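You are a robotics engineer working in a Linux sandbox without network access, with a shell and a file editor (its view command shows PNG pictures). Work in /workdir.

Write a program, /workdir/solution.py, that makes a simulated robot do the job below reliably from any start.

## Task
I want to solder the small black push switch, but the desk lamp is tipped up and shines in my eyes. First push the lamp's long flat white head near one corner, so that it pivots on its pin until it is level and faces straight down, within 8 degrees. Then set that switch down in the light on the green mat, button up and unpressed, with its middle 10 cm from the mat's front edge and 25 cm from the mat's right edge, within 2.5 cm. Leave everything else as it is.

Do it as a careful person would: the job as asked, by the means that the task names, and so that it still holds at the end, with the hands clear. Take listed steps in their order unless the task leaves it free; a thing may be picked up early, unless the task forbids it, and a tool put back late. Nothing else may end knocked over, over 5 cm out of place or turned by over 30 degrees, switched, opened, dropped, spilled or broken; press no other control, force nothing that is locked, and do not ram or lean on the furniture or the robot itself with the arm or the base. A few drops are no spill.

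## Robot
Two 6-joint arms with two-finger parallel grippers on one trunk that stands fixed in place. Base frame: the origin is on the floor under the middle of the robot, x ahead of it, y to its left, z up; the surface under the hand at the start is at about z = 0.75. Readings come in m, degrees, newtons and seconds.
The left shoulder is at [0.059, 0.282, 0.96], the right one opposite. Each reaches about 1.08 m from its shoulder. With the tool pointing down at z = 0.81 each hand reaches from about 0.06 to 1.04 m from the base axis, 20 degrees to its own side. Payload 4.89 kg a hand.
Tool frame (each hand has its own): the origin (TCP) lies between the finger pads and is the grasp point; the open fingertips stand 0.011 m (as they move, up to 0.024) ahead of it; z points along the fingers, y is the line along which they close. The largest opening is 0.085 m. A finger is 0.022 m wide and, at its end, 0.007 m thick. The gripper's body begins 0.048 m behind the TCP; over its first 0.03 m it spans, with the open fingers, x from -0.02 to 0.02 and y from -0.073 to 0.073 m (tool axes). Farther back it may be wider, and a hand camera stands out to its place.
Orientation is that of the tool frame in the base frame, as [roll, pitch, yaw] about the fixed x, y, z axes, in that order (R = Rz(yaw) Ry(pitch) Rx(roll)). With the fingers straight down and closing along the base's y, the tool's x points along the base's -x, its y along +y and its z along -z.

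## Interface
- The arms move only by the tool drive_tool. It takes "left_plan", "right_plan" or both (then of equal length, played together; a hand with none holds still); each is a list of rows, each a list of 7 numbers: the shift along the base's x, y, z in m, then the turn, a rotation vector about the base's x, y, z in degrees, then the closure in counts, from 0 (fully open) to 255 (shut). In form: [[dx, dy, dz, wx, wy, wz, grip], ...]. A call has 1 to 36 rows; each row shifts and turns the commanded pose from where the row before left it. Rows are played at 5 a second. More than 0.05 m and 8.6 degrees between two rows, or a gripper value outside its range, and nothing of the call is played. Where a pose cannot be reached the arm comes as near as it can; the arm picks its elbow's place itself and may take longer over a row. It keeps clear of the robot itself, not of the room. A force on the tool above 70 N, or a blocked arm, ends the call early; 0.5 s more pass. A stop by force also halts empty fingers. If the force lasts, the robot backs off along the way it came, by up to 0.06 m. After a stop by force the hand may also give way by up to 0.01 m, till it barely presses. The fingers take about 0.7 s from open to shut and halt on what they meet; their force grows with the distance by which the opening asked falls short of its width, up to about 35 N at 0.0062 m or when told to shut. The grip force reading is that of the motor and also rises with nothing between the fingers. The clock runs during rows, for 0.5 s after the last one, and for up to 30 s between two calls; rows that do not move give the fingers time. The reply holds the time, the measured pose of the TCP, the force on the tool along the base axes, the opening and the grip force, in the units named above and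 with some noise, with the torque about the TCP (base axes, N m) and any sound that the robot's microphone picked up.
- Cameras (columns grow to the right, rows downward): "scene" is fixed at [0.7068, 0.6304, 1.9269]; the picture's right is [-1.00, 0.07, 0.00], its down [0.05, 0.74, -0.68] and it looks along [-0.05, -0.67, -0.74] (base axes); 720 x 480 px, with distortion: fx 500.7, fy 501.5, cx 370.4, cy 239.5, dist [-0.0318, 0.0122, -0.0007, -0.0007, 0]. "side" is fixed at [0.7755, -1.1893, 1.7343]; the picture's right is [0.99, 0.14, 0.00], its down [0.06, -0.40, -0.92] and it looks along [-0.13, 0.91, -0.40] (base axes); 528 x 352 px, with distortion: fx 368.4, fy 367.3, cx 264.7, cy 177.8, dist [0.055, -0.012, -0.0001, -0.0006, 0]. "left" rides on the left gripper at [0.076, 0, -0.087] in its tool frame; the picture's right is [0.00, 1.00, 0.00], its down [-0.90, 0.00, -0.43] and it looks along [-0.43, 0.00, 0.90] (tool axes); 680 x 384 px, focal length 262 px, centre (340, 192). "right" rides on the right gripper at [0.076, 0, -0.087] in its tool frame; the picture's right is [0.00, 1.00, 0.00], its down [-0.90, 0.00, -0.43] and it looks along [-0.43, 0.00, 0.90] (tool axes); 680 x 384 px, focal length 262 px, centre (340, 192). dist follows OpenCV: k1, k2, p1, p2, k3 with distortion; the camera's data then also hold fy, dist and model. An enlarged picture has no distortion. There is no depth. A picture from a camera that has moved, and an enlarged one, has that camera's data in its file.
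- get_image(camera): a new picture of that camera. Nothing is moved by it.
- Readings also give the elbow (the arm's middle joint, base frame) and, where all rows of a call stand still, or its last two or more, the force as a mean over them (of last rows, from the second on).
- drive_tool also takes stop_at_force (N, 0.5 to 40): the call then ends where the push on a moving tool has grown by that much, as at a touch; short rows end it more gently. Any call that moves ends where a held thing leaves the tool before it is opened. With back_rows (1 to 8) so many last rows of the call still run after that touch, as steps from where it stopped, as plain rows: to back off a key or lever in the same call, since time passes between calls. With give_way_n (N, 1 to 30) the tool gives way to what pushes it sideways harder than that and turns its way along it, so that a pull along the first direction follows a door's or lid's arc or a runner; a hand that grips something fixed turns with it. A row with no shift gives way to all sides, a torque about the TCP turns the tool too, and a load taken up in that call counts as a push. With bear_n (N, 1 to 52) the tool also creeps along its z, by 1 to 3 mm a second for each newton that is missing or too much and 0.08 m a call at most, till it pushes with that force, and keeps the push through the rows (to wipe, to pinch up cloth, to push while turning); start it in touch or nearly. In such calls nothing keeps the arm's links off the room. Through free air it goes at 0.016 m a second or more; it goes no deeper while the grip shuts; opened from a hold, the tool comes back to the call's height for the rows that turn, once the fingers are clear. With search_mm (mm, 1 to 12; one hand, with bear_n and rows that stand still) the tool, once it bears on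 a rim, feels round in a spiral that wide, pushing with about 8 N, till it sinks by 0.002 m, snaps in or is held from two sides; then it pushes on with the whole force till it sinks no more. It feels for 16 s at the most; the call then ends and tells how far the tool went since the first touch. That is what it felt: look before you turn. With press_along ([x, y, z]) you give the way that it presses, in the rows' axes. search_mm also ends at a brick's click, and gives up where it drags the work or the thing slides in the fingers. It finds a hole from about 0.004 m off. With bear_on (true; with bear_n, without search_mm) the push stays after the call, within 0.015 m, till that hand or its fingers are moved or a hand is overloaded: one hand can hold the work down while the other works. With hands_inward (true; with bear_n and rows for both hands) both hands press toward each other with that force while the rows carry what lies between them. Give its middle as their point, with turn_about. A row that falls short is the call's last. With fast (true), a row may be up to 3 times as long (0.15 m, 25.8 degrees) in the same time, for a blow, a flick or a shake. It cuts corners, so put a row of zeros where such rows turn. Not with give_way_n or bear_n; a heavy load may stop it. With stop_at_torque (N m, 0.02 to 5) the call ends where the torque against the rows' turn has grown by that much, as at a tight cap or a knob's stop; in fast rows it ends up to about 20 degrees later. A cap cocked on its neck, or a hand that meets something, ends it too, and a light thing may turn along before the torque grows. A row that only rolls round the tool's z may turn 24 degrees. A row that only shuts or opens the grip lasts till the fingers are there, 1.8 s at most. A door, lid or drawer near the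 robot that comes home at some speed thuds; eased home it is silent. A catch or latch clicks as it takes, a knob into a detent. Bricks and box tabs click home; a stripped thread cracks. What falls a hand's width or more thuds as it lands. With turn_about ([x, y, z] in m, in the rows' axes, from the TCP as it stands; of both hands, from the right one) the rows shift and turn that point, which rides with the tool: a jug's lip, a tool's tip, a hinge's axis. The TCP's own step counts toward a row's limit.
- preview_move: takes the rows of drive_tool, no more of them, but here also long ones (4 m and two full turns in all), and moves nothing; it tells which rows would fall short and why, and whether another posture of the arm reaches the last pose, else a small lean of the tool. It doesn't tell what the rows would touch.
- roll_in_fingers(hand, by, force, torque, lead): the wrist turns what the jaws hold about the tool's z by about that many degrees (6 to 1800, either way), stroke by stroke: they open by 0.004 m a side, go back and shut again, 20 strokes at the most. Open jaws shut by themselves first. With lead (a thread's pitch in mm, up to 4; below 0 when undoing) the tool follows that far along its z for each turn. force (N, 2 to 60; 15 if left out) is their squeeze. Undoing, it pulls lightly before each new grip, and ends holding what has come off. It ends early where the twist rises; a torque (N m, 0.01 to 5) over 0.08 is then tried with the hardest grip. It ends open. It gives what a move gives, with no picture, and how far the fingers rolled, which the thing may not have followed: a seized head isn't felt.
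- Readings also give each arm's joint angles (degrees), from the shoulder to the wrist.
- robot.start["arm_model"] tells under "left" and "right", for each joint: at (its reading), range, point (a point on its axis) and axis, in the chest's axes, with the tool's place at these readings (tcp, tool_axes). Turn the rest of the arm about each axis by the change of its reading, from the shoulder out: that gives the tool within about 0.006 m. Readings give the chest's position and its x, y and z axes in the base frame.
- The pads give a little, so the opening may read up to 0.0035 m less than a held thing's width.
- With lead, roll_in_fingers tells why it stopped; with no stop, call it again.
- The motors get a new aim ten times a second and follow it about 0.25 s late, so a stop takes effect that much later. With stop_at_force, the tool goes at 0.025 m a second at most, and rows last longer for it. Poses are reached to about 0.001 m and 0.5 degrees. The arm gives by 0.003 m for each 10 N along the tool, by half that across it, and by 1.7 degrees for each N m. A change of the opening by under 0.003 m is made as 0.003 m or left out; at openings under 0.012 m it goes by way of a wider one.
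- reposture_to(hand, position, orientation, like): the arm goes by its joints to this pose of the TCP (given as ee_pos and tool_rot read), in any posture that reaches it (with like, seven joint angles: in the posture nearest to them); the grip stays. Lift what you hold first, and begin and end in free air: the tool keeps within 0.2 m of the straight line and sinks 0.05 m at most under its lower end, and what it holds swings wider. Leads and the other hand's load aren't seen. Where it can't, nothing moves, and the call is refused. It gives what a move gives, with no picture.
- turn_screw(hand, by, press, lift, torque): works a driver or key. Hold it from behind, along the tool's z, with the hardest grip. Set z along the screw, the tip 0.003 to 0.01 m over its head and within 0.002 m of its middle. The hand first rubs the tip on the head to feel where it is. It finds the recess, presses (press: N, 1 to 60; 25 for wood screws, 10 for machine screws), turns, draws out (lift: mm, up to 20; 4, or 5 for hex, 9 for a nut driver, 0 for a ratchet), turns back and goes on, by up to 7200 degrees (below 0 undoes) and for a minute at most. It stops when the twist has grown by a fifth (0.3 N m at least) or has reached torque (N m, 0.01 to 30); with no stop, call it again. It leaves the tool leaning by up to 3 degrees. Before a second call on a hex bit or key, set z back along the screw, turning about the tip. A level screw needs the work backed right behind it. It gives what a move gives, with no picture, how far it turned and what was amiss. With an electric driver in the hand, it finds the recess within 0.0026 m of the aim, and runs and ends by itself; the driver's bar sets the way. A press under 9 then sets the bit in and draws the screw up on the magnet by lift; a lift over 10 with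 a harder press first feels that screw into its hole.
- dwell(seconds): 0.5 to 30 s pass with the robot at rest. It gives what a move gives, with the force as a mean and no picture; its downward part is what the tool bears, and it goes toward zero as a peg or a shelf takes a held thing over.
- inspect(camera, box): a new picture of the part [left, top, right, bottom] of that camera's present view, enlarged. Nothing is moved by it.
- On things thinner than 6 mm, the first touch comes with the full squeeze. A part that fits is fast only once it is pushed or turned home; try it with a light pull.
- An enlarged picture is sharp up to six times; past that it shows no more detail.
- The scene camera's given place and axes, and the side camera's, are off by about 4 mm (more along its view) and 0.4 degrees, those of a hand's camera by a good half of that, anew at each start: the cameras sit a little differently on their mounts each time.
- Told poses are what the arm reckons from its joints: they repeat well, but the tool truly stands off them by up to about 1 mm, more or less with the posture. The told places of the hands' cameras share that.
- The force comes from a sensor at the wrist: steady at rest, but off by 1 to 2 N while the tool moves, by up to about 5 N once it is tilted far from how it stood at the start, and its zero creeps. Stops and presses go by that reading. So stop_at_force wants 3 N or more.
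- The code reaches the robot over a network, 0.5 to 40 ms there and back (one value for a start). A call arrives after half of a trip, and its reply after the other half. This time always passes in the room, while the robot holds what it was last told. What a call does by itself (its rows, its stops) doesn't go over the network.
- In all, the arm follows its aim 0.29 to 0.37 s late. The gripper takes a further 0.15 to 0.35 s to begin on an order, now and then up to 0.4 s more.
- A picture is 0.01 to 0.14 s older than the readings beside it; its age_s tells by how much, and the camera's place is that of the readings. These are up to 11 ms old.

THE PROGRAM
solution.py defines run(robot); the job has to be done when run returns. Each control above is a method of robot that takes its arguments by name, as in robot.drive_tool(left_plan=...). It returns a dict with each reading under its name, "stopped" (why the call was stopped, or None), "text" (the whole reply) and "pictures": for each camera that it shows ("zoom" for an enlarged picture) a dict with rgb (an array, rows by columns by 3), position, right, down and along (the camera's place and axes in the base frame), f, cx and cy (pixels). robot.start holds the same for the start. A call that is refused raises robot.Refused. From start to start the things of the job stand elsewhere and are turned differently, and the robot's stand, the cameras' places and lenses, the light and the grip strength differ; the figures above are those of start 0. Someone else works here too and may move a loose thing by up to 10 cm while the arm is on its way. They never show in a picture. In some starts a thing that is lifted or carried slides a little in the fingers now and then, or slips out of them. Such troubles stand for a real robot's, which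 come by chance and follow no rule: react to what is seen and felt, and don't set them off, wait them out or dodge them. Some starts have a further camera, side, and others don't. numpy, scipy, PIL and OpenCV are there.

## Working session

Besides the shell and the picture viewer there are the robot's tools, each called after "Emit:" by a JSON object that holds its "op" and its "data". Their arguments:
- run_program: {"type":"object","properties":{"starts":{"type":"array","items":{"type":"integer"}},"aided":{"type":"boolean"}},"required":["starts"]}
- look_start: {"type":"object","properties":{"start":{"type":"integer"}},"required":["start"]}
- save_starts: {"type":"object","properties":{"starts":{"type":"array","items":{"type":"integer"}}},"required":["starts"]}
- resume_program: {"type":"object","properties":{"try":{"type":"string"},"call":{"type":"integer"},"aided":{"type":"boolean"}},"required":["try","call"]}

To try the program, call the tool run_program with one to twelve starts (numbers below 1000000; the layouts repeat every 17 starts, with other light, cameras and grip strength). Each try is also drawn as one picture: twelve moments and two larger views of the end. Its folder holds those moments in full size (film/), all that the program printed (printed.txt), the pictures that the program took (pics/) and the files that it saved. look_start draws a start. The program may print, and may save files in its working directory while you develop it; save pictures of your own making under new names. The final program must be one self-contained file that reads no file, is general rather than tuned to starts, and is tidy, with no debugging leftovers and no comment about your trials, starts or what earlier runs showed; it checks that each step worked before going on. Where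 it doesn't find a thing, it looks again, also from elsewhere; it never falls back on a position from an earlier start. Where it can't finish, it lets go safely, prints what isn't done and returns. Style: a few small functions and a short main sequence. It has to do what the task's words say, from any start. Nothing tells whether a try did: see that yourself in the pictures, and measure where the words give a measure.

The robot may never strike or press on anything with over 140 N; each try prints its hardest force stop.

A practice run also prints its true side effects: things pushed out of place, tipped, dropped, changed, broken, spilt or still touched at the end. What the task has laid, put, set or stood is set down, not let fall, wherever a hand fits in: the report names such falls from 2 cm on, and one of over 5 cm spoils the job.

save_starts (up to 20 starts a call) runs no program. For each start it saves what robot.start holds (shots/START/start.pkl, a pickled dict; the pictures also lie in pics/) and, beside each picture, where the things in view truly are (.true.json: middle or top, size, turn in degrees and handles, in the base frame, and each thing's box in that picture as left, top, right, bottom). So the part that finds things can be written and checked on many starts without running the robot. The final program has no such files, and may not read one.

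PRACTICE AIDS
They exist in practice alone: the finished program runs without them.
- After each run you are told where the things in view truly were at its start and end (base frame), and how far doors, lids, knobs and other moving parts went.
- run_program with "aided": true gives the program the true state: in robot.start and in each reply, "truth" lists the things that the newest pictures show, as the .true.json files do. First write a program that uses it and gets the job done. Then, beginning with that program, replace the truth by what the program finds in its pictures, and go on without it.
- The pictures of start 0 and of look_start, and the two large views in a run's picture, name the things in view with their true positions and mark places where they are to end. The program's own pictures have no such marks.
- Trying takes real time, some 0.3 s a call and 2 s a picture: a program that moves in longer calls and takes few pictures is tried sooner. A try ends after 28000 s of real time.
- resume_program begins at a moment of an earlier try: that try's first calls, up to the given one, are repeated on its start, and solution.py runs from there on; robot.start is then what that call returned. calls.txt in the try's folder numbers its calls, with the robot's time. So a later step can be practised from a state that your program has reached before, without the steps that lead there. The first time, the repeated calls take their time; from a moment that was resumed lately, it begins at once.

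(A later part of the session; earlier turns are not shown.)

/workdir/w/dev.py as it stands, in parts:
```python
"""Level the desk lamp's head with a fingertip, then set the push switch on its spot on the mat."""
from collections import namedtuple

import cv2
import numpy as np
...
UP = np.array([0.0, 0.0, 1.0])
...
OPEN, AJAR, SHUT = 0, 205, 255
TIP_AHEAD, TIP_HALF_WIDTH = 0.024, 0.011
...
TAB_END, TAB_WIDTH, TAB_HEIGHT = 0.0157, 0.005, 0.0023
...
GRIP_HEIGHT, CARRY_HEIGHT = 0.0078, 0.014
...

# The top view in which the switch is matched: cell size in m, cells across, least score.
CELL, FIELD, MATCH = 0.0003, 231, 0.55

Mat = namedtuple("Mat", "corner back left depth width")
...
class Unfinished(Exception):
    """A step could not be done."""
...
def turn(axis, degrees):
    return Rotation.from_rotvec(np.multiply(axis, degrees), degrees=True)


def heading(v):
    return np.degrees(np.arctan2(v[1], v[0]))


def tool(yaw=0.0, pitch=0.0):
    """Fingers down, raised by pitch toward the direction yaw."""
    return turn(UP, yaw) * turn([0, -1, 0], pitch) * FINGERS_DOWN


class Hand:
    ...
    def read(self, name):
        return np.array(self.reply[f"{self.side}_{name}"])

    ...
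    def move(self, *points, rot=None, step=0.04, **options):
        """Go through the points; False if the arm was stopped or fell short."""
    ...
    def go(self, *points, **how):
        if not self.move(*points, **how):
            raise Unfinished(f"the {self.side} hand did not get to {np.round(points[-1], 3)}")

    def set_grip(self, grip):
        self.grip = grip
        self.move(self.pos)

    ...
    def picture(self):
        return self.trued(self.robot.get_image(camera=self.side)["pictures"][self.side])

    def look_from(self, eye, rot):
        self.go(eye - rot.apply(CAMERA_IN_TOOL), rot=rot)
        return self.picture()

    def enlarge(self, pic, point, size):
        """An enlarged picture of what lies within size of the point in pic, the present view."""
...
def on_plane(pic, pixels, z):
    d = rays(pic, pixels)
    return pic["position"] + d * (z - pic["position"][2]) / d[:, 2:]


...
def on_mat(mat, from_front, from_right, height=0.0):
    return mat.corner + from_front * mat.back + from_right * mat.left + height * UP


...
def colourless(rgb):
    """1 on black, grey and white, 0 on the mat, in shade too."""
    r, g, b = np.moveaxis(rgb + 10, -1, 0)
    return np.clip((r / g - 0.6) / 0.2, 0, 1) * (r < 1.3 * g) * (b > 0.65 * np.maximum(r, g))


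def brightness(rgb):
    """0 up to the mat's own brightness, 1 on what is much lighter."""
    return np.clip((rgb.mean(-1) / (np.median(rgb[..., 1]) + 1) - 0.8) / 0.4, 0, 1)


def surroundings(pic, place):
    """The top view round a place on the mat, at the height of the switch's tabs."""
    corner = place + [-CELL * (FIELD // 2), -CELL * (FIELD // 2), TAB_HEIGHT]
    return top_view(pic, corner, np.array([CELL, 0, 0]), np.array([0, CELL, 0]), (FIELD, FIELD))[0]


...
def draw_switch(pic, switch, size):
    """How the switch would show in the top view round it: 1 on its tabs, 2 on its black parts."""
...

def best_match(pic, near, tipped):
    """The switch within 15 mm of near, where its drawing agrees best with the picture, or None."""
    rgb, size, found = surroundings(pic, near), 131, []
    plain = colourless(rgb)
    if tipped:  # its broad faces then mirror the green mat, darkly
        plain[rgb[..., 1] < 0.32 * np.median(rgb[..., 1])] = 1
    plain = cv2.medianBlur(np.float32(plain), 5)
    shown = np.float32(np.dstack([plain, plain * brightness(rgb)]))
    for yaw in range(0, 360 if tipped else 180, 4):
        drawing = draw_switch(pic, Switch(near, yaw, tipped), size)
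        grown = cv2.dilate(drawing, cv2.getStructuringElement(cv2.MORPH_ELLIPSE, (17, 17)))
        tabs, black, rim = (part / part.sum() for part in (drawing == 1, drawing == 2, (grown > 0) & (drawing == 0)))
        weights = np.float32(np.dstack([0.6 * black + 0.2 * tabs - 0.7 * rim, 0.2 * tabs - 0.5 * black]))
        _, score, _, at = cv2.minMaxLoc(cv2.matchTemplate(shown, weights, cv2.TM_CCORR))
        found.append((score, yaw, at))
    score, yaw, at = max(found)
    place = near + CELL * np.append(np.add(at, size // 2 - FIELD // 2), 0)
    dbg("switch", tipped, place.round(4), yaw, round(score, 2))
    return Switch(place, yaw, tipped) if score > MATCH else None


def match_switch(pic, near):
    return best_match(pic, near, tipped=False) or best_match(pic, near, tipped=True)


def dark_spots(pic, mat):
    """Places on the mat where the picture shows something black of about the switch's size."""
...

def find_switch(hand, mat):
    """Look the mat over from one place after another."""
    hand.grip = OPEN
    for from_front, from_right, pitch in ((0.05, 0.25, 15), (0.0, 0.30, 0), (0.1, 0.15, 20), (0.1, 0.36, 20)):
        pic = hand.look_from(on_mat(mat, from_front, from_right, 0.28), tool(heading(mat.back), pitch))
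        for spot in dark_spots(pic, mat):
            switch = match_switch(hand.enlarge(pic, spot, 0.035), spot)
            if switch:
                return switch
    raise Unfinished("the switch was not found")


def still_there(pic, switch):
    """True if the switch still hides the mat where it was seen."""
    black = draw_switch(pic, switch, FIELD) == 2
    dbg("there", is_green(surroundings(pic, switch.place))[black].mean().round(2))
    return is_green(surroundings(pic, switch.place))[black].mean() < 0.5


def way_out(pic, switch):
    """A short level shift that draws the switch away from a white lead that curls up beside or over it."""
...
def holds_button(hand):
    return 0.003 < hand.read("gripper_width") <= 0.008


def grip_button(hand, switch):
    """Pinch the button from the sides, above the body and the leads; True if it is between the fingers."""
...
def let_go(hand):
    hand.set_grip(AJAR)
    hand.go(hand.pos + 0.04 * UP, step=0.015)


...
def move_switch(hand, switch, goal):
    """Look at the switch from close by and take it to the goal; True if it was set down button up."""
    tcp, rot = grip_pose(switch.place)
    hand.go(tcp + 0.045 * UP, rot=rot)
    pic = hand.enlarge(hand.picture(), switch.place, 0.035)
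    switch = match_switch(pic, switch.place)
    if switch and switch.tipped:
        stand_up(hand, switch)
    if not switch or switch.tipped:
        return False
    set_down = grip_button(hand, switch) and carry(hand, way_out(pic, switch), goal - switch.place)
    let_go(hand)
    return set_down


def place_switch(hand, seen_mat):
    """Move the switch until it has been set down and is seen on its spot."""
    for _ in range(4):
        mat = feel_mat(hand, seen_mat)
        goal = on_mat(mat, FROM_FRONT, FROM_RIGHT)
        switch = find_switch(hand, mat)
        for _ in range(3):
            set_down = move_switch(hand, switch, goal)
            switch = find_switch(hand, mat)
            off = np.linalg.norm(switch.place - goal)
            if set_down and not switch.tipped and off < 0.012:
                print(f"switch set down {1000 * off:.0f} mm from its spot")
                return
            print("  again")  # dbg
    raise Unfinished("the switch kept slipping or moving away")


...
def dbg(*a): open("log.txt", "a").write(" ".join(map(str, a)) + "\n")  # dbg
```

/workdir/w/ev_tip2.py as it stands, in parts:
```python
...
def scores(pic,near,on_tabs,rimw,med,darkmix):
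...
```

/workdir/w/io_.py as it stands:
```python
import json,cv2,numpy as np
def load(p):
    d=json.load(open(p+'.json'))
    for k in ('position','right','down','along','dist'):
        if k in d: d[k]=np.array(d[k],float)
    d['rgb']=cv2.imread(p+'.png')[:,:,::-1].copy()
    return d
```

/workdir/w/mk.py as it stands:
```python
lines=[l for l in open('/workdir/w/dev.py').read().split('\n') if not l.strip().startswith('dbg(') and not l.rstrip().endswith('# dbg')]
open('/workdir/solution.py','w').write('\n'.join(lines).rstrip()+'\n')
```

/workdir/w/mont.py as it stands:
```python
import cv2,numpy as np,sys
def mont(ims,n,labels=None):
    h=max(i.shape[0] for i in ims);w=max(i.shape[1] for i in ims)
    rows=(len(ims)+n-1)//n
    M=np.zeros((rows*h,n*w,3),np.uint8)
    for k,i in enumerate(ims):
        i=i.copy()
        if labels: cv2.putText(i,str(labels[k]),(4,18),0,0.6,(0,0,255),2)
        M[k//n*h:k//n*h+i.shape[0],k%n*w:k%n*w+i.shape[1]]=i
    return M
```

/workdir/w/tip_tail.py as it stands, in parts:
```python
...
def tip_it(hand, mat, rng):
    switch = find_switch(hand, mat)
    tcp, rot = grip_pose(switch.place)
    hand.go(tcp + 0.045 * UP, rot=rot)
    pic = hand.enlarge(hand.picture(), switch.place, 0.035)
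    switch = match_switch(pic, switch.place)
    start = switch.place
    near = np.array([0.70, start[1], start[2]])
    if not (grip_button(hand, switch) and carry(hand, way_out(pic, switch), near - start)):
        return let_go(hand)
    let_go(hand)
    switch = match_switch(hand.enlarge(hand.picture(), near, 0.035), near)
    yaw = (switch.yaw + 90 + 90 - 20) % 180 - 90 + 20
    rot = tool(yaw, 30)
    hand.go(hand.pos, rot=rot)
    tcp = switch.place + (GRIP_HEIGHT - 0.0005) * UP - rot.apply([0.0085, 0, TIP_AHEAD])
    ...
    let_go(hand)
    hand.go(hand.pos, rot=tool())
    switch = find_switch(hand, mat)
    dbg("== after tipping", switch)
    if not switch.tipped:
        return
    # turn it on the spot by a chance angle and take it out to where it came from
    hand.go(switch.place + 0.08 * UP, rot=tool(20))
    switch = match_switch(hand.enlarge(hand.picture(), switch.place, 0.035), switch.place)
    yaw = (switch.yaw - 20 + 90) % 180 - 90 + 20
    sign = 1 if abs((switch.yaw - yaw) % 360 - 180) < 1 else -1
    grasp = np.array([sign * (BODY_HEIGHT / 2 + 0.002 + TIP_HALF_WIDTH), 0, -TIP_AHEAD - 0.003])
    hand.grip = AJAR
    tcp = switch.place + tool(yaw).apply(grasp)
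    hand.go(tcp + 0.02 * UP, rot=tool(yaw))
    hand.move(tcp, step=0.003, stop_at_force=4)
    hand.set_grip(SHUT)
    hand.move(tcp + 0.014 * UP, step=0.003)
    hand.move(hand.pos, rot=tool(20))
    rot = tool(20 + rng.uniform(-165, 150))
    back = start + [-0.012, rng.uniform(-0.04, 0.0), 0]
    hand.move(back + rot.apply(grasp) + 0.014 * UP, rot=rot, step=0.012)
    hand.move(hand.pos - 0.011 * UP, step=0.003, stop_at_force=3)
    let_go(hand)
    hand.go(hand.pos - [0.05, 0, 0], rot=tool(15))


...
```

```bash
cd /workdir && for s in 306 312 314 317; do echo $s; tail -14 runs/030_start$s/log.txt | cut -c1-150; done; python3 - <<'E'
import cv2,sys,glob
sys.path.insert(0,'w')
from mont import mont
fs=sorted(glob.glob('runs/030_start317/pics/*zoom.png'))[3:12]+sorted(glob.glob('runs/030_start309/pics/*zoom.png'))[4:7]
cv2.imwrite('w/m.png',mont([cv2.resize(cv2.imread(f)[:,148:532],(300,300)) for f in fs],4,[f[-21:-18]+f[-12:-9] for f in fs]))
E
```

```text
306
head 37.1 0.61
head 10.0 0.44
head 1.6 0.35
bare True
camera [-0.001   0.0008 -0.0006]
touch 0.7524 stopped in row 15 (right hand): the force on the tool changed by as much as was asked; the commanded pose now lies on the row's line, as 
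switch False [ 0.7797 -0.0627  0.7524] 84 0.77
switch False [ 0.78   -0.0642  0.7524] 84 0.78
there 0.08
grip [0.0009 0.0007 0.0002] 0.0056 None
away [-75.6 -56.7]
carried [ 0.7   -0.064  0.798] 0.0056 None
lowered [ 0.7   -0.064  0.789] 0.0056 None
switch False [ 0.7003 -0.0645  0.7524] 84 0.79
312
head 4.6 0.27
head -3.1 0.52
head -0.8 0.2
bare True
camera [0.001  0.0007 0.0006]
touch 0.7527 stopped in row 13 (right hand): the force on the tool changed by as much as was asked; the commanded pose now lies on the row's line, as 
switch False [ 0.7739 -0.0027  0.7527] 80 0.73
switch False [ 0.7745 -0.0027  0.7527] 80 0.83
there 0.19
grip [-0.0001  0.0003 -0.0007] 0.0054 None
away [-122.8  -43.7]
carried [ 0.7   -0.003  0.798] 0.0054 None
lowered [ 0.7   -0.003  0.789] 0.0054 None
switch False [ 0.7    -0.0036  0.7527] 80 0.85
314
switch False [ 0.6504 -0.0051  0.7528] 100 0.69
there 0.26
grip [ 0.0005 -0.0004  0.0001] 0.0055 None
away [-0.  0.]
carried [ 0.651 -0.006  0.798] 0.0 stopped in row 6 (right hand): the held thing left the tool; the commanded pose is now the measured one
lowered [ 0.651 -0.006  0.798] 0.0 stopped in row 6 (right hand): the held thing left the tool; the commanded pose is now the measured one
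switch False [ 0.6535 -0.0068  0.7528] 108 0.77
switch False [ 0.6508 -0.0065  0.7528] 108 0.67
there 0.26
grip [-0.0003 -0.0005  0.0004] 0.0055 None
away [-0.  0.]
carried [ 0.643 -0.001  0.799] 0.0055 None
lowered [ 0.643 -0.001  0.789] 0.0055 None
switch False [ 0.6472 -0.0028  0.7528] 108 0.8
317
switch False [0.8187 0.0872 0.7528] 136 0.34
switch True [0.8391 0.0923 0.7528] 284 0.33
switch False [0.7811 0.0777 0.7528] 84 0.35
switch True [0.7766 0.0807 0.7528] 132 0.31
switch False [0.8207 0.0847 0.7528] 120 0.34
switch True [0.8381 0.0571 0.7528] 276 0.34
switch False [0.8224 0.0656 0.7528] 88 0.36
switch True [0.8224 0.0659 0.7528] 184 0.35
switch False [0.8228 0.0651 0.7528] 80 0.35
switch True [0.8222 0.066  0.7528] 184 0.35
switch False [ 0.8113 -0.2782  0.7528] 8 0.31
switch True [ 0.8092 -0.2722  0.7528] 100 0.31
switch False [0.7803 0.0471 0.7528] 4 0.23
switch True [0.8031 0.06   0.7528] 48 0.22
```

View /workdir/w/m.png

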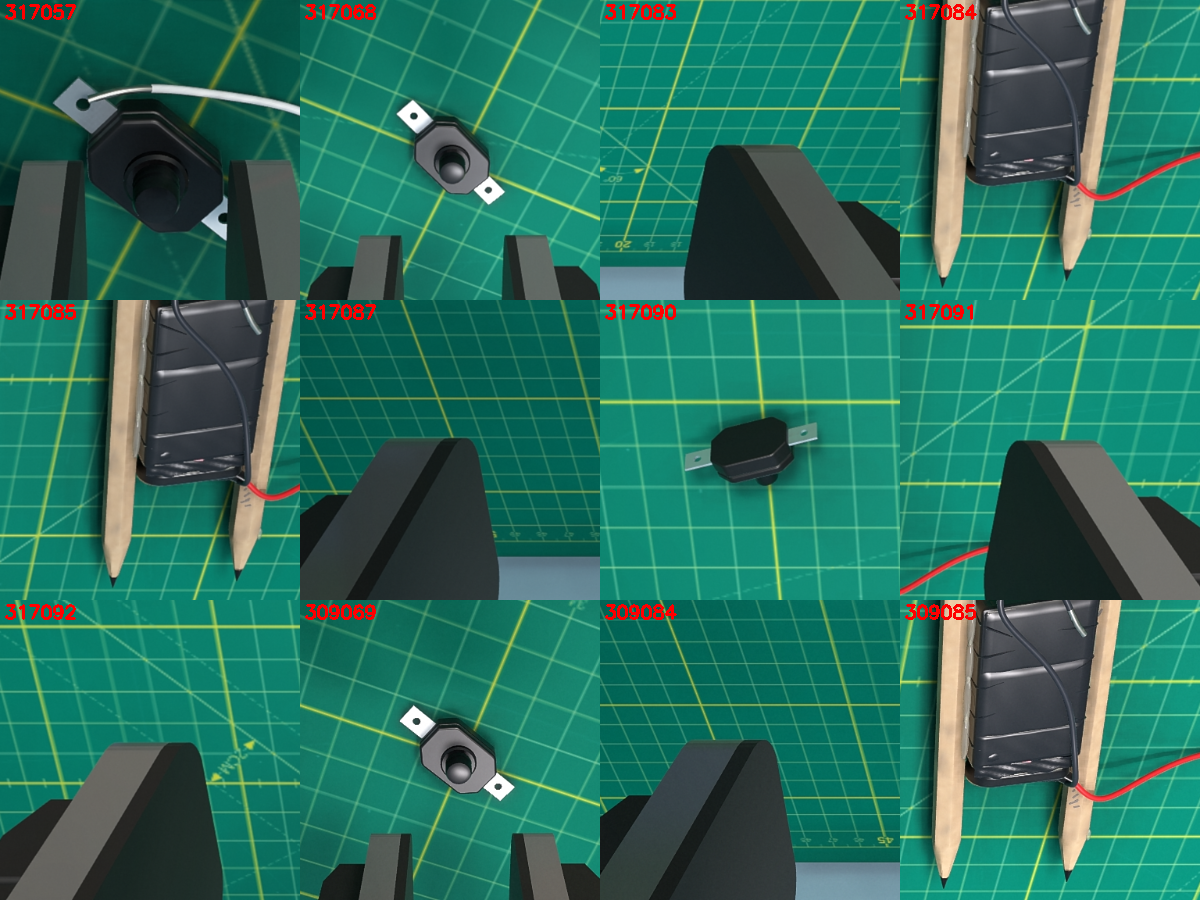

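```bash
cd /workdir && python3 - <<'E'
s=open('w/tip_tail.py').read()
old=s[s.index("    near = np.array([0.70"):s.index("    switch = find_switch(hand, mat)\n    dbg(\"== after")]
new='''    near = on_mat(mat, 0.11, 0.25)
    if not grip_button(hand, switch):
        return let_go(hand)
    hand.move(hand.pos + 0.002 * UP, hand.pos + way_out(pic, switch) + 0.014 * UP, step=0.003)
    d = (20 - switch.yaw + 90) % 180 - 90
    rot = turn(UP, d) * hand.rot
    hand.move(near + (GRIP_HEIGHT + TIP_AHEAD + 0.014) * UP, rot=rot, step=0.012)
    ok = holds_button(hand)
    hand.move(hand.pos - 0.011 * UP, step=0.003, stop_at_force=3)
    let_go(hand)
    if not ok:
        return
    hand.go(hand.pos, rot=tool(20))
    switch = match_switch(hand.enlarge(hand.picture(), near, 0.035), near)
    yaw = switch.yaw - 90 if switch.yaw < 110 else switch.yaw - 270
    rot = tool(yaw, -50)
    corner = np.array([-0.011, 0, TIP_AHEAD])
    tcp = switch.place + 0.0073 * UP - rot.apply(corner)
    hand.go(tcp + 0.03 * UP, rot=rot)
    hand.move(tcp, step=0.003, stop_at_force=4)
    hand.set_grip(SHUT)
    hand.move(tcp + 0.015 * UP, step=0.005)
    rot = tool(yaw, 24)
    hand.move(switch.place + 0.02 * UP - rot.apply(corner), rot=rot)
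    hand.move(hand.pos - 0.0095 * UP, step=0.003, stop_at_force=3)
    let_go(hand)
    hand.go(hand.pos, rot=tool())
'''
s=s.replace(old,new)
open('w/tip_tail.py','w').write(s)
E
cat w/dev.py w/tip_tail.py > solution.py
```

```text
(no output)
```

Emit:
{"op": "run_program", "data": {"starts": [306,307,309,312,317,100,102,109], "aided": true}}

```text
start 306: the program ran to its end; ended at 179 s after 129 calls; force stops 0; side effects: none; picture: runs/031_start306/film.png
truly, at the start (base frame, m): lamp head middle [0.811, 0.105, 1.337], turned to -38.0 degrees (shut -40.0, open 40.0); push switch middle [0.78, -0.064, 0.756], turned -97.0 degrees; craft mat top [0.691, 0.0, 0.753], turned -90.0 degrees
truly, at the end (base frame, m): lamp head middle [0.81, 0.105, 1.337], turned to -1.9 degrees (shut -40.0, open 40.0); push switch middle [0.641, -0.045, 0.756], turned 24.0 degrees; craft mat top [0.691, 0.0, 0.753], turned -90.0 degrees
truly, parts that move: lamp head turns from -40 (shut) to 40 (open) degrees: -38 at the start, -38 to -1.9 on the way, -1.9 at the end; glue gun trigger slides from 0 (shut) to 10 (open) mm: -0 at the start, -0 to -0 on the way, -0 at the end; push switch button slides from 0 (shut) to 2 (open) mm: -0 at the start, -0 to 0.5 on the way, -0 at the end
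lamp head level within 0.1 degrees
  again
switch set down 1 mm from its spot

start 307: the program ran to its end; ended at 168 s after 118 calls; force stops 0; side effects: none; picture: runs/031_start307/film.png
truly, at the start (base frame, m): lamp head middle [0.811, 0.055, 1.337], turned to -38.0 degrees (shut -40.0, open 40.0); push switch middle [0.782, -0.119, 0.756], turned 146.0 degrees; craft mat top [0.691, -0.05, 0.753], turned -90.0 degrees
truly, at the end (base frame, m): lamp head middle [0.81, 0.055, 1.337], turned to 0.8 degrees (shut -40.0, open 40.0); push switch middle [0.639, -0.101, 0.756], turned 21.0 degrees; craft mat top [0.691, -0.05, 0.753], turned -90.0 degrees
truly, parts that move: lamp head turns from -40 (shut) to 40 (open) degrees: -38 at the start, -38 to 0.8 on the way, 0.8 at the end; glue gun trigger slides from 0 (shut) to 10 (open) mm: -0 at the start, -0 to -0 on the way, -0 at the end; push switch button slides from 0 (shut) to 2 (open) mm: -0 at the start, -0 to 0.1 on the way, -0 at the end
lamp head level within 2.1 degrees
  again
switch set down 3 mm from its spot

start 309: the program ran to its end; ended at 183 s after 127 calls; force stops 0; side effects: none; picture: runs/031_start309/film.png
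truly, at the start (base frame, m): lamp head middle [0.911, 0.055, 1.337], turned to -38.0 degrees (shut -40.0, open 40.0); push switch middle [0.901, -0.113, 0.756], turned -109.0 degrees; craft mat top [0.791, -0.05, 0.753], turned -90.0 degrees
truly, at the end (base frame, m): lamp head middle [0.91, 0.055, 1.337], turned to -2.7 degrees (shut -40.0, open 40.0); push switch middle [0.741, -0.094, 0.756], turned 24.0 degrees; craft mat top [0.791, -0.05, 0.753], turned -90.0 degrees
truly, parts that move: lamp head turns from -40 (shut) to 40 (open) degrees: -38 at the start, -38 to -2.7 on the way, -2.7 at the end; glue gun trigger slides from 0 (shut) to 10 (open) mm: -0 at the start, -0 to -0 on the way, -0 at the end; push switch button slides from 0 (shut) to 2 (open) mm: -0 at the start, -0 to -0 on the way, -0 at the end
lamp head level within 0.6 degrees
  again
switch set down 1 mm from its spot

start 312: the program ran to its end; ended at 193 s after 136 calls; force stops 0; side effects: none; picture: runs/031_start312/film.png
truly, at the start (base frame, m): lamp head middle [0.811, 0.155, 1.337], turned to -38.0 degrees (shut -40.0, open 40.0); push switch middle [0.775, -0.002, 0.757], turned -98.0 degrees; craft mat top [0.691, 0.05, 0.753], turned -90.0 degrees
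truly, at the end (base frame, m): lamp head middle [0.81, 0.155, 1.337], turned to 0.4 degrees (shut -40.0, open 40.0); push switch middle [0.642, 0.003, 0.756], turned -161.0 degrees; craft mat top [0.691, 0.05, 0.753], turned -90.0 degrees
truly, parts that move: lamp head turns from -40 (shut) to 40 (open) degrees: -38 at the start, -38 to 2.1 on the way, 0.4 at the end; glue gun trigger slides from 0 (shut) to 10 (open) mm: -0 at the start, -0 to -0 on the way, -0 at the end; push switch button slides from 0 (shut) to 2 (open) mm: -0 at the start, -0 to -0 on the way, -0 at the end
lamp head level within 1.4 degrees
  again
switch set down 2 mm from its spot

start 317: the program ran to its end; ended at 226 s after 193 calls; force stops 0; side effects: switch tipped; picture: runs/031_start317/film.png
truly, at the start (base frame, m): lamp head middle [0.861, 0.105, 1.337], turned to -38.0 degrees (shut -40.0, open 40.0); push switch middle [0.851, -0.063, 0.756], turned -109.0 degrees; craft mat top [0.741, 0.0, 0.753], turned -90.0 degrees
truly, at the end (base frame, m): lamp head middle [0.86, 0.105, 1.337], turned to -1.6 degrees (shut -40.0, open 40.0); push switch middle [0.839, -0.076, 0.76], turned 78.0 degrees; craft mat top [0.741, 0.0, 0.753], turned -90.0 degrees
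truly, parts that move: lamp head turns from -40 (shut) to 40 (open) degrees: -38 at the start, -38 to -1.6 on the way, -1.6 at the end; glue gun trigger slides from 0 (shut) to 10 (open) mm: -0 at the start, -0 to -0 on the way, -0 at the end; push switch button slides from 0 (shut) to 2 (open) mm: -0 at the start, -0 to -0 on the way, -0 at the end
lamp head level within 0.8 degrees
  again
  again
  again
  again
  again
  again
  again
  again
  again
  again
  again
  again
NOT the switch kept slipping or moving away

start 100: the program ran to its end; ended at 143 s after 108 calls; force stops 0; side effects: none; picture: runs/031_start100/film.png
truly, at the start (base frame, m): lamp head middle [0.811, 0.105, 1.337], turned to -38.0 degrees (shut -40.0, open 40.0); push switch middle [0.801, -0.063, 0.756], turned -109.0 degrees; craft mat top [0.691, 0.0, 0.753], turned -90.0 degrees
truly, at the end (base frame, m): lamp head middle [0.81, 0.105, 1.337], turned to -0.9 degrees (shut -40.0, open 40.0); push switch middle [0.641, -0.05, 0.756], turned 177.0 degrees; craft mat top [0.691, 0.0, 0.753], turned -90.0 degrees
truly, parts that move: lamp head turns from -40 (shut) to 40 (open) degrees: -38 at the start, -38 to -0.9 on the way, -0.9 at the end; glue gun trigger slides from 0 (shut) to 10 (open) mm: -0 at the start, -0 to -0 on the way, -0 at the end; push switch button slides from 0 (shut) to 2 (open) mm: -0 at the start, -0 to -0 on the way, -0 at the end
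lamp head level within 2.1 degrees
  again
switch set down 3 mm from its spot

start 102: the program ran to its end; ended at 93 s after 74 calls; force stops 0; side effects: none; picture: runs/031_start102/film.png
truly, at the start (base frame, m): lamp head middle [0.811, 0.105, 1.337], turned to -38.0 degrees (shut -40.0, open 40.0); push switch middle [0.78, -0.064, 0.756], turned -97.0 degrees; craft mat top [0.691, 0.0, 0.753], turned -90.0 degrees
truly, at the end (base frame, m): lamp head middle [0.81, 0.105, 1.337], turned to -2.5 degrees (shut -40.0, open 40.0); push switch middle [0.644, -0.052, 0.756], turned -114.0 degrees; craft mat top [0.691, 0.0, 0.753], turned -90.0 degrees
truly, parts that move: lamp head turns from -40 (shut) to 40 (open) degrees: -38 at the start, -38 to -2.5 on the way, -2.5 at the end; glue gun trigger slides from 0 (shut) to 10 (open) mm: -0 at the start, -0 to -0 on the way, -0 at the end; push switch button slides from 0 (shut) to 2 (open) mm: -0 at the start, -0 to -0 on the way, -0 at the end
lamp head level within 1.6 degrees
switch set down 4 mm from its spot

start 109: the program ran to its end; ended at 160 s after 118 calls; force stops 0; side effects: none; picture: runs/031_start109/film.png
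truly, at the start (base frame, m): lamp head middle [0.911, 0.155, 1.337], turned to -38.0 degrees (shut -40.0, open 40.0); push switch middle [0.88, -0.011, 0.757], turned 163.0 degrees; craft mat top [0.791, 0.05, 0.753], turned -90.0 degrees
truly, at the end (base frame, m): lamp head middle [0.91, 0.155, 1.337], turned to 0.8 degrees (shut -40.0, open 40.0); push switch middle [0.737, -0.003, 0.756], turned -42.0 degrees; craft mat top [0.791, 0.05, 0.753], turned -90.0 degrees
truly, parts that move: lamp head turns from -40 (shut) to 40 (open) degrees: -38 at the start, -38 to 0.8 on the way, 0.8 at the end; glue gun trigger slides from 0 (shut) to 10 (open) mm: -0 at the start, -0 to -0 on the way, -0 at the end; push switch button slides from 0 (shut) to 2 (open) mm: -0 at the start, -0 to -0 on the way, -0 at the end
lamp head level within 1.8 degrees
  again
switch set down 1 mm from its spot
```

```bash
cd /workdir && for d in runs/031_*; do echo $d; sed -n '/== after/,$p' $d/log.txt | grep -v "^camera\|^bare\|^touch\|^there\|^away\|^lowered\|^grip\|^carried" | cut -c1-110; done
```

```text
runs/031_start100
runs/031_start102
runs/031_start109
== after tipping Switch(place=array([ 0.74908209, -0.00790773,  0.7526    ]), yaw=116, tipped=True)
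switch False [ 0.7491 -0.0046  0.7526] 36 0.35
switch True [ 0.7479 -0.0082  0.7526] 116 0.73
=========
switch False [ 0.8092 -0.0025  0.7525] 144 0.83
switch False [ 0.8092 -0.0028  0.7525] 144 0.81
switch False [ 0.7401 -0.0028  0.7525] 132 0.88
switch False [ 0.7404 -0.0031  0.7525] 132 0.75
switch False [ 0.7365 -0.0026  0.7525] 136 0.86
runs/031_start306
== after tipping Switch(place=array([ 0.65081402, -0.0499302 ,  0.7526    ]), yaw=112, tipped=True)
switch False [ 0.6505 -0.0472  0.7526] 12 0.31
switch True [ 0.6499 -0.0502  0.7526] 112 0.59
=========
switch False [ 0.7699 -0.0957  0.7526] 124 0.33
switch True [ 0.7675 -0.0918  0.7526] 232 0.55
switch False [ 0.769  -0.0942  0.7526] 120 0.33
switch True [ 0.7681 -0.0933  0.7526] 232 0.56
stand [0. 0. 0.] 0.0056 None [ 14.1  49.9   0.   73.  122.8  90.  -38. ]
rolled [0.    0.    0.004] 0.0056 None [ 29.3  60.3   0.   63.9 118.8 139.8 -83. ]
switch False [ 0.7668 -0.0893  0.7526] 24 0.76
switch False [ 0.7668 -0.0905  0.7526] 24 0.81
switch False [ 0.6417 -0.0445  0.7526] 24 0.83
runs/031_start307
== after tipping Switch(place=array([ 0.64683629, -0.10390123,  0.7528    ]), yaw=104, tipped=True)
switch False [ 0.6492 -0.1003  0.7528] 28 0.33
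switch True [ 0.6477 -0.1039  0.7528] 104 0.76
=========
switch False [ 0.7708 -0.1268  0.7529] 44 0.38
switch True [ 0.7669 -0.1265  0.7529] 312 0.74
switch False [ 0.7702 -0.1262  0.7529] 44 0.38
switch True [ 0.7681 -0.1268  0.7529] 316 0.67
stand [0. 0. 0.] 0.0056 None [  11.4   50.7    0.    71.3  122.    89.9 -124.8]
rolled [0.    0.    0.004] 0.0056 None [ 27.   58.6   0.   67.2 120.4 139.6 -83. ]
switch False [ 0.7641 -0.1154  0.7529] 28 0.84
switch False [ 0.7653 -0.1157  0.7529] 28 0.84
switch False [ 0.6369 -0.1015  0.7529] 20 0.86
runs/031_start309
== after tipping Switch(place=array([ 0.75435673, -0.09372253,  0.7526    ]), yaw=100, tipped=True)
switch False [ 0.7559 -0.0892  0.7526] 24 0.32
switch True [ 0.7538 -0.0931  0.7526] 100 0.61
=========
switch False [ 0.8937 -0.132   0.7526] 152 0.34
switch True [ 0.8898 -0.1281  0.7526] 252 0.61
switch False [ 0.8913 -0.1293  0.7526] 160 0.34
switch True [ 0.8898 -0.1287  0.7526] 252 0.57
stand [0. 0. 0.] 0.0057 None [  9.6  65.1   0.   42.4 107.5  89.8 -62.4]
rolled [0.    0.    0.004] 0.0057 None [ 23.4  75.7   0.   31.9 104.6 139.9 -86.1]
switch False [ 0.8873 -0.1217  0.7526] 32 0.79
switch False [ 0.8873 -0.122   0.7526] 32 0.86
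switch False [ 0.7412 -0.0934  0.7526] 24 0.84
runs/031_start312
== after tipping Switch(place=array([ 0.6490767 , -0.00241405,  0.7527    ]), yaw=116, tipped=True)
switch False [ 6.530e-01 -6.000e-04  7.527e-01] 24 0.35
switch True [ 0.6515 -0.0027  0.7527] 116 0.71
=========
switch False [ 0.7622 -0.0338  0.7527] 52 0.37
switch True [ 0.7595 -0.0335  0.7527] 140 0.65
switch False [ 0.7616 -0.0311  0.7527] 52 0.39
switch True [ 0.7604 -0.0329  0.7527] 140 0.79
stand [0. 0. 0.] 0.0054 None [ 20.3  53.4   0.   66.  119.6  90.1  60.2]
rolled [0.    0.    0.004] 0.0054 None [  4.7  54.6   0.   76.  125.6  40.6  83.3]
switch False [ 0.7572 -0.0358  0.7527] 16 0.83
switch False [ 0.7587 -0.0358  0.7527] 16 0.85
switch False [0.6378 0.0037 0.7527] 20 0.84
runs/031_start317
== after tipping Switch(place=array([ 0.70384678, -0.05466731,  0.7528    ]), yaw=104, tipped=True)
switch False [ 0.7062 -0.0502  0.7528] 28 0.33
switch True [ 0.7047 -0.0535  0.7528] 108 0.6
=========
switch False [ 0.8426 -0.0774  0.7528] 80 0.33
switch True [ 0.839  -0.0771  0.7528] 348 0.6
switch False [ 0.8423 -0.0753  0.7528] 96 0.32
switch True [ 0.8387 -0.0762  0.7528] 348 0.52
switch False [ 0.8426 -0.077   0.7528] 80 0.33
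switch True [ 0.839  -0.0767  0.7528] 348 0.6
switch False [ 0.8423 -0.0755  0.7528] 96 0.33
switch True [ 0.8387 -0.0761  0.7528] 348 0.53
switch False [ 0.8426 -0.0776  0.7528] 80 0.33
switch True [ 0.839  -0.077   0.7528] 348 0.59
switch False [ 0.8423 -0.0752  0.7528] 96 0.32
switch True [ 0.8387 -0.0758  0.7528] 348 0.52
switch False [ 0.8426 -0.0776  0.7528] 80 0.33
switch True [ 0.839  -0.077   0.7528] 348 0.59
switch False [ 0.8426 -0.0767  0.7528] 80 0.33
switch True [ 0.8393 -0.0761  0.7528] 348 0.6
switch False [ 0.8426 -0.0752  0.7528] 96 0.33
switch True [ 0.839  -0.0755  0.7528] 348 0.53
switch False [ 0.8429 -0.077   0.7528] 80 0.34
switch True [ 0.8393 -0.0764  0.7528] 348 0.6
switch False [ 0.8426 -0.0749  0.7528] 96 0.33
switch True [ 0.839  -0.0755  0.7528] 348 0.54
switch False [ 0.8432 -0.077   0.7528] 80 0.33
switch True [ 0.8399 -0.0764  0.7528] 348 0.6
switch False [ 0.8426 -0.0752  0.7528] 96 0.33
switch True [ 0.839  -0.0758  0.7528] 348 0.53
switch False [ 0.8429 -0.077   0.7528] 80 0.33
switch True [ 0.8393 -0.0764  0.7528] 348 0.6
switch False [ 0.8423 -0.077   0.7528] 80 0.34
switch True [ 0.8387 -0.0767  0.7528] 348 0.6
switch False [ 0.8423 -0.0752  0.7528] 96 0.33
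switch True [ 0.8387 -0.0758  0.7528] 348 0.52
switch False [ 0.8426 -0.0771  0.7528] 80 0.34
switch True [ 0.839  -0.0765  0.7528] 348 0.61
switch False [ 0.8426 -0.075   0.7528] 96 0.33
switch True [ 0.839  -0.0756  0.7528] 348 0.53
switch False [ 0.8429 -0.0771  0.7528] 80 0.34
switch True [ 0.8393 -0.0765  0.7528] 348 0.6
switch False [ 0.8426 -0.0753  0.7528] 96 0.33
switch True [ 0.839  -0.0759  0.7528] 348 0.54
switch False [ 0.8426 -0.077   0.7528] 80 0.34
switch True [ 0.839  -0.0764  0.7528] 348 0.6
switch False [ 0.8426 -0.0773  0.7529] 80 0.34
switch True [ 0.839  -0.0767  0.7529] 348 0.6
switch False [ 0.8426 -0.0752  0.7529] 96 0.33
switch True [ 0.839  -0.0758  0.7529] 348 0.52
switch False [ 0.8429 -0.0773  0.7529] 80 0.33
switch True [ 0.8393 -0.0767  0.7529] 348 0.59
switch False [ 0.8426 -0.0755  0.7529] 96 0.33
switch True [ 0.839  -0.0758  0.7529] 348 0.52
switch False [ 0.8426 -0.0773  0.7529] 80 0.33
switch True [ 0.8387 -0.077   0.7529] 348 0.59
switch False [ 0.8426 -0.0755  0.7529] 96 0.33
switch True [ 0.839  -0.0758  0.7529] 348 0.53
switch False [ 0.8426 -0.0773  0.7529] 80 0.33
switch True [ 0.839  -0.077   0.7529] 348 0.6
```

```bash
cd /workdir && cat > w/ev_tip4.py <<'E'
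import sys,glob,numpy as np,cv2,pickle
sys.path.insert(0,'w')
import dev
from dev import *
from io_ import load
from mont import mont
last=[]
dev.dbg=lambda *a: last.append(a)
dev.MATCH=0
rows=[]
for r in ['031_start306','031_start307','031_start309','031_start312','031_start317','031_start109','026_start313']:
    n=0
    for f in sorted(glob.glob(f'runs/{r}/pics/*zoom.png'))[4 if r[:3]=='031' else 0:]:
        p=load(f[:-4]); h,w=p['rgb'].shape[:2]
        if p['position'][2]<0.89: continue
        near=on_plane(p,[w/2,h/2],0.753+TAB_HEIGHT)[0]; near[2]=0.753
        best_match(p,near,False); u=last[-1][-1]
        if u>0.55: continue
        s=best_match(p,near,True); t=last[-1][-1]
        if (t>0.42 or r[:3]=='026') and (n<4 or r[:3]=='026'):
            n+=1; rows.append((f[:-4],s,u,t))
pickle.dump(rows,open('w/tipped.pkl','wb'))
ims=[];lab=[]
for f,s,u,t in sorted(rows,key=lambda x:x[3])[:10]:
    p=load(f); rgb=surroundings(p,s.place); d=draw_switch(p,s,FIELD)
    plain=colourless(rgb); plain[rgb[...,1]<0.32*np.median(rgb[...,1])]=1
    plain=cv2.medianBlur(np.float32(plain),5)
    a=np.uint8(np.clip(rgb[...,::-1]*1.5,0,255)); b=np.uint8(np.dstack([plain*255*(1-brightness(rgb)),plain*255,plain*255]))
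    for im in (a,b):
        im=cv2.resize(im[45:-45,45:-45],None,fx=2,fy=2,interpolation=cv2.INTER_NEAREST)
        dd=cv2.resize(d[45:-45,45:-45],None,fx=2,fy=2,interpolation=cv2.INTER_NEAREST)
        cv2.drawContours(im,cv2.findContours(np.uint8(dd>0),cv2.RETR_EXTERNAL,cv2.CHAIN_APPROX_NONE)[0],-1,(0,0,255),1)
        ims.append(im);lab.append(f[14:17]+f[-8:-5]+' %.2f'%t)
cv2.imwrite('w/m.png',mont(ims,4,lab))
print(len(rows),sorted(round(r[3],2) for r in rows))
E
python3 w/ev_tip4.py
```

```text
36 [0.52, 0.55, 0.56, 0.57, 0.59, 0.6, 0.61, 0.61, 0.61, 0.62, 0.62, 0.62, 0.63, 0.64, 0.65, 0.65, 0.66, 0.67, 0.68, 0.68, 0.68, 0.69, 0.69, 0.7, 0.7, 0.7, 0.7, 0.71, 0.72, 0.72, 0.73, 0.73, 0.74, 0.75, 0.78, 0.79]
```

View /workdir/w/m.png

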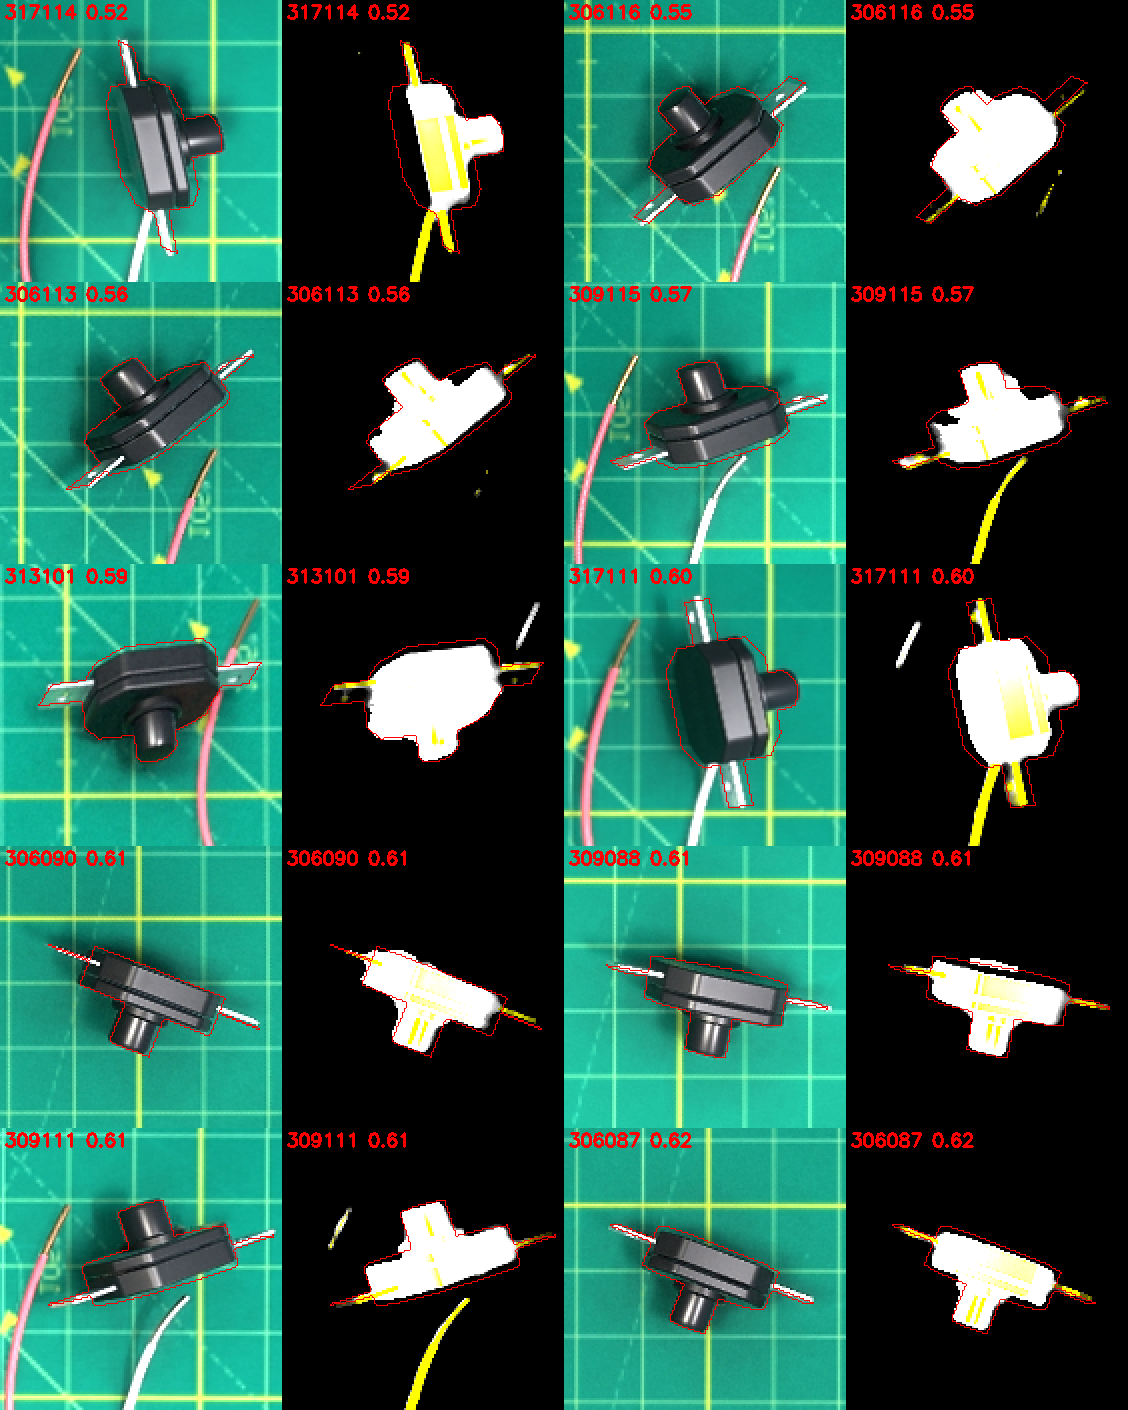

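```bash
cd /workdir && grep -h "switch True" runs/030*/log.txt runs/031*/log.txt | awk '{print $NF}' | sort -n | uniq -c | awk '{printf "%s:%s ", $2,$1}'; echo
python3 - <<'E'
s=open('/workdir/w/dev.py').read()
s=s.replace('''def match_switch(pic, near):
    return best_match(pic, near, tipped=False) or best_match(pic, near, tipped=True)


''','')
s=s.replace("def best_match(pic, near, tipped):","def match_switch(pic, near, tipped=False):")
s=s.replace("if score > MATCH else None","if score > (MATCH_TIPPED if tipped else MATCH_UPRIGHT) else None")
s=s.replace('''# The top view in which the switch is matched: cell size in m, cells across, least score.
CELL, FIELD, MATCH = 0.0003, 231, 0.55
''','''# The top view in which the switch is matched: cell size in m, cells across, least scores.
CELL, FIELD = 0.0003, 231
MATCH_UPRIGHT, MATCH_TIPPED = 0.55, 0.48
''')
old=s[s.index('def find_switch'):s.index('def still_there')]
new='''def find_switch(hand, mat):
    """Look the mat over from one place after another, for the switch standing and then for it on its side."""
    hand.grip = OPEN
    views = (0.05, 0.25, 15), (0.0, 0.30, 0), (0.1, 0.15, 20), (0.1, 0.36, 20)
    for tipped, (from_front, from_right, pitch) in product((False, True), views):
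        pic = hand.look_from(on_mat(mat, from_front, from_right, 0.28), tool(heading(mat.back), pitch))
        for spot in dark_spots(pic, mat):
            switch = match_switch(hand.enlarge(pic, spot, 0.035), spot, tipped)
            if switch:
                return switch
    raise Unfinished("the switch was not found")


'''
s=s.replace(old,new)
s=s.replace("from collections import namedtuple\n","from collections import namedtuple\nfrom itertools import product\n")
s=s.replace('''    switch = match_switch(pic, switch.place)
    if switch and switch.tipped:''','''    switch = match_switch(pic, switch.place) or (switch.tipped and match_switch(pic, switch.place, tipped=True))
    if switch and switch.tipped:''')
open('/workdir/w/dev.py','w').write(s)
t=open('/workdir/w/tip_tail.py').read()
t=t.replace('''    switch = match_switch(hand.enlarge(hand.picture(), switch.place, 0.035), switch.place)
    yaw = (switch.yaw - 20''','''    switch = match_switch(hand.enlarge(hand.picture(), switch.place, 0.035), switch.place, True)
    yaw = (switch.yaw - 20''')
t=t.replace('''    switch = find_switch(hand, mat)
    dbg("== after tipping", switch)
    if not switch.tipped:
        return
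''','''    spot = near + [0.005, 0, 0]
    hand.go(spot + 0.08 * UP, rot=tool(20))
    pic = hand.enlarge(hand.picture(), spot, 0.035)
    switch = match_switch(pic, spot) or match_switch(pic, spot, True)
    dbg("== after tipping", switch)
    if not switch or not switch.tipped:
        return
''')
t=t.replace("rot = tool(20 + rng.uniform(-165, 150))","rot = tool(20 + rng.choice([rng.uniform(-165, 150), rng.uniform(-45, -5), rng.uniform(-150, -120), rng.uniform(120, 150)]))")
t=t.replace("0.0073 * UP","0.0078 * UP")
open('/workdir/w/tip_tail.py','w').write(t)
E
cat w/dev.py w/tip_tail.py > solution.py; grep -v "^camera\|^bare\|^touch\|^there\|^away\|^head" runs/031_start100/log.txt | cut -c1-100 | head -30
```

```text
0.0:3 0.03:1 0.05:1 0.21:1 0.22:1 0.3:1 0.31:2 0.33:1 0.34:2 0.35:5 0.37:1 0.4:3 0.41:3 0.5:1 0.52:5 0.53:5 0.54:2 0.55:1 0.56:1 0.57:1 0.59:5 0.6:12 0.61:3 0.62:1 0.63:1 0.65:1 0.67:2 0.71:2 0.73:2 0.74:1 0.76:1 0.78:1 0.79:1 
switch False [ 0.7994 -0.0627  0.7526] 72 0.8
switch False [ 0.8009 -0.0618  0.7526] 72 0.85
grip [-0.0005 -0.0001 -0.0009] 0.0057 None
=========
switch False [ 0.7188 -0.0543  0.7526] 32 0.83
switch False [ 0.7203 -0.0543  0.7526] 32 0.85
grip [-0.0002 -0.0005 -0.0009] 0.0057 None
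carried [ 0.64  -0.051  0.798] 0.0 stopped in row 7 (right hand): the held thing left the tool; the 
lowered [ 0.64  -0.051  0.798] 0.0 stopped in row 7 (right hand): the held thing left the tool; the 
switch False [ 0.6535 -0.0588  0.7526] 0 0.88
switch False [ 0.6556 -0.0582  0.7526] 0 0.81
grip [ 0.0005 -0.0002 -0.0004] 0.0057 None
carried [ 0.64  -0.05   0.798] 0.0057 None
lowered [ 0.64  -0.05   0.789] 0.0057 None
switch False [ 0.6375 -0.0501  0.7526] 176 0.88
```

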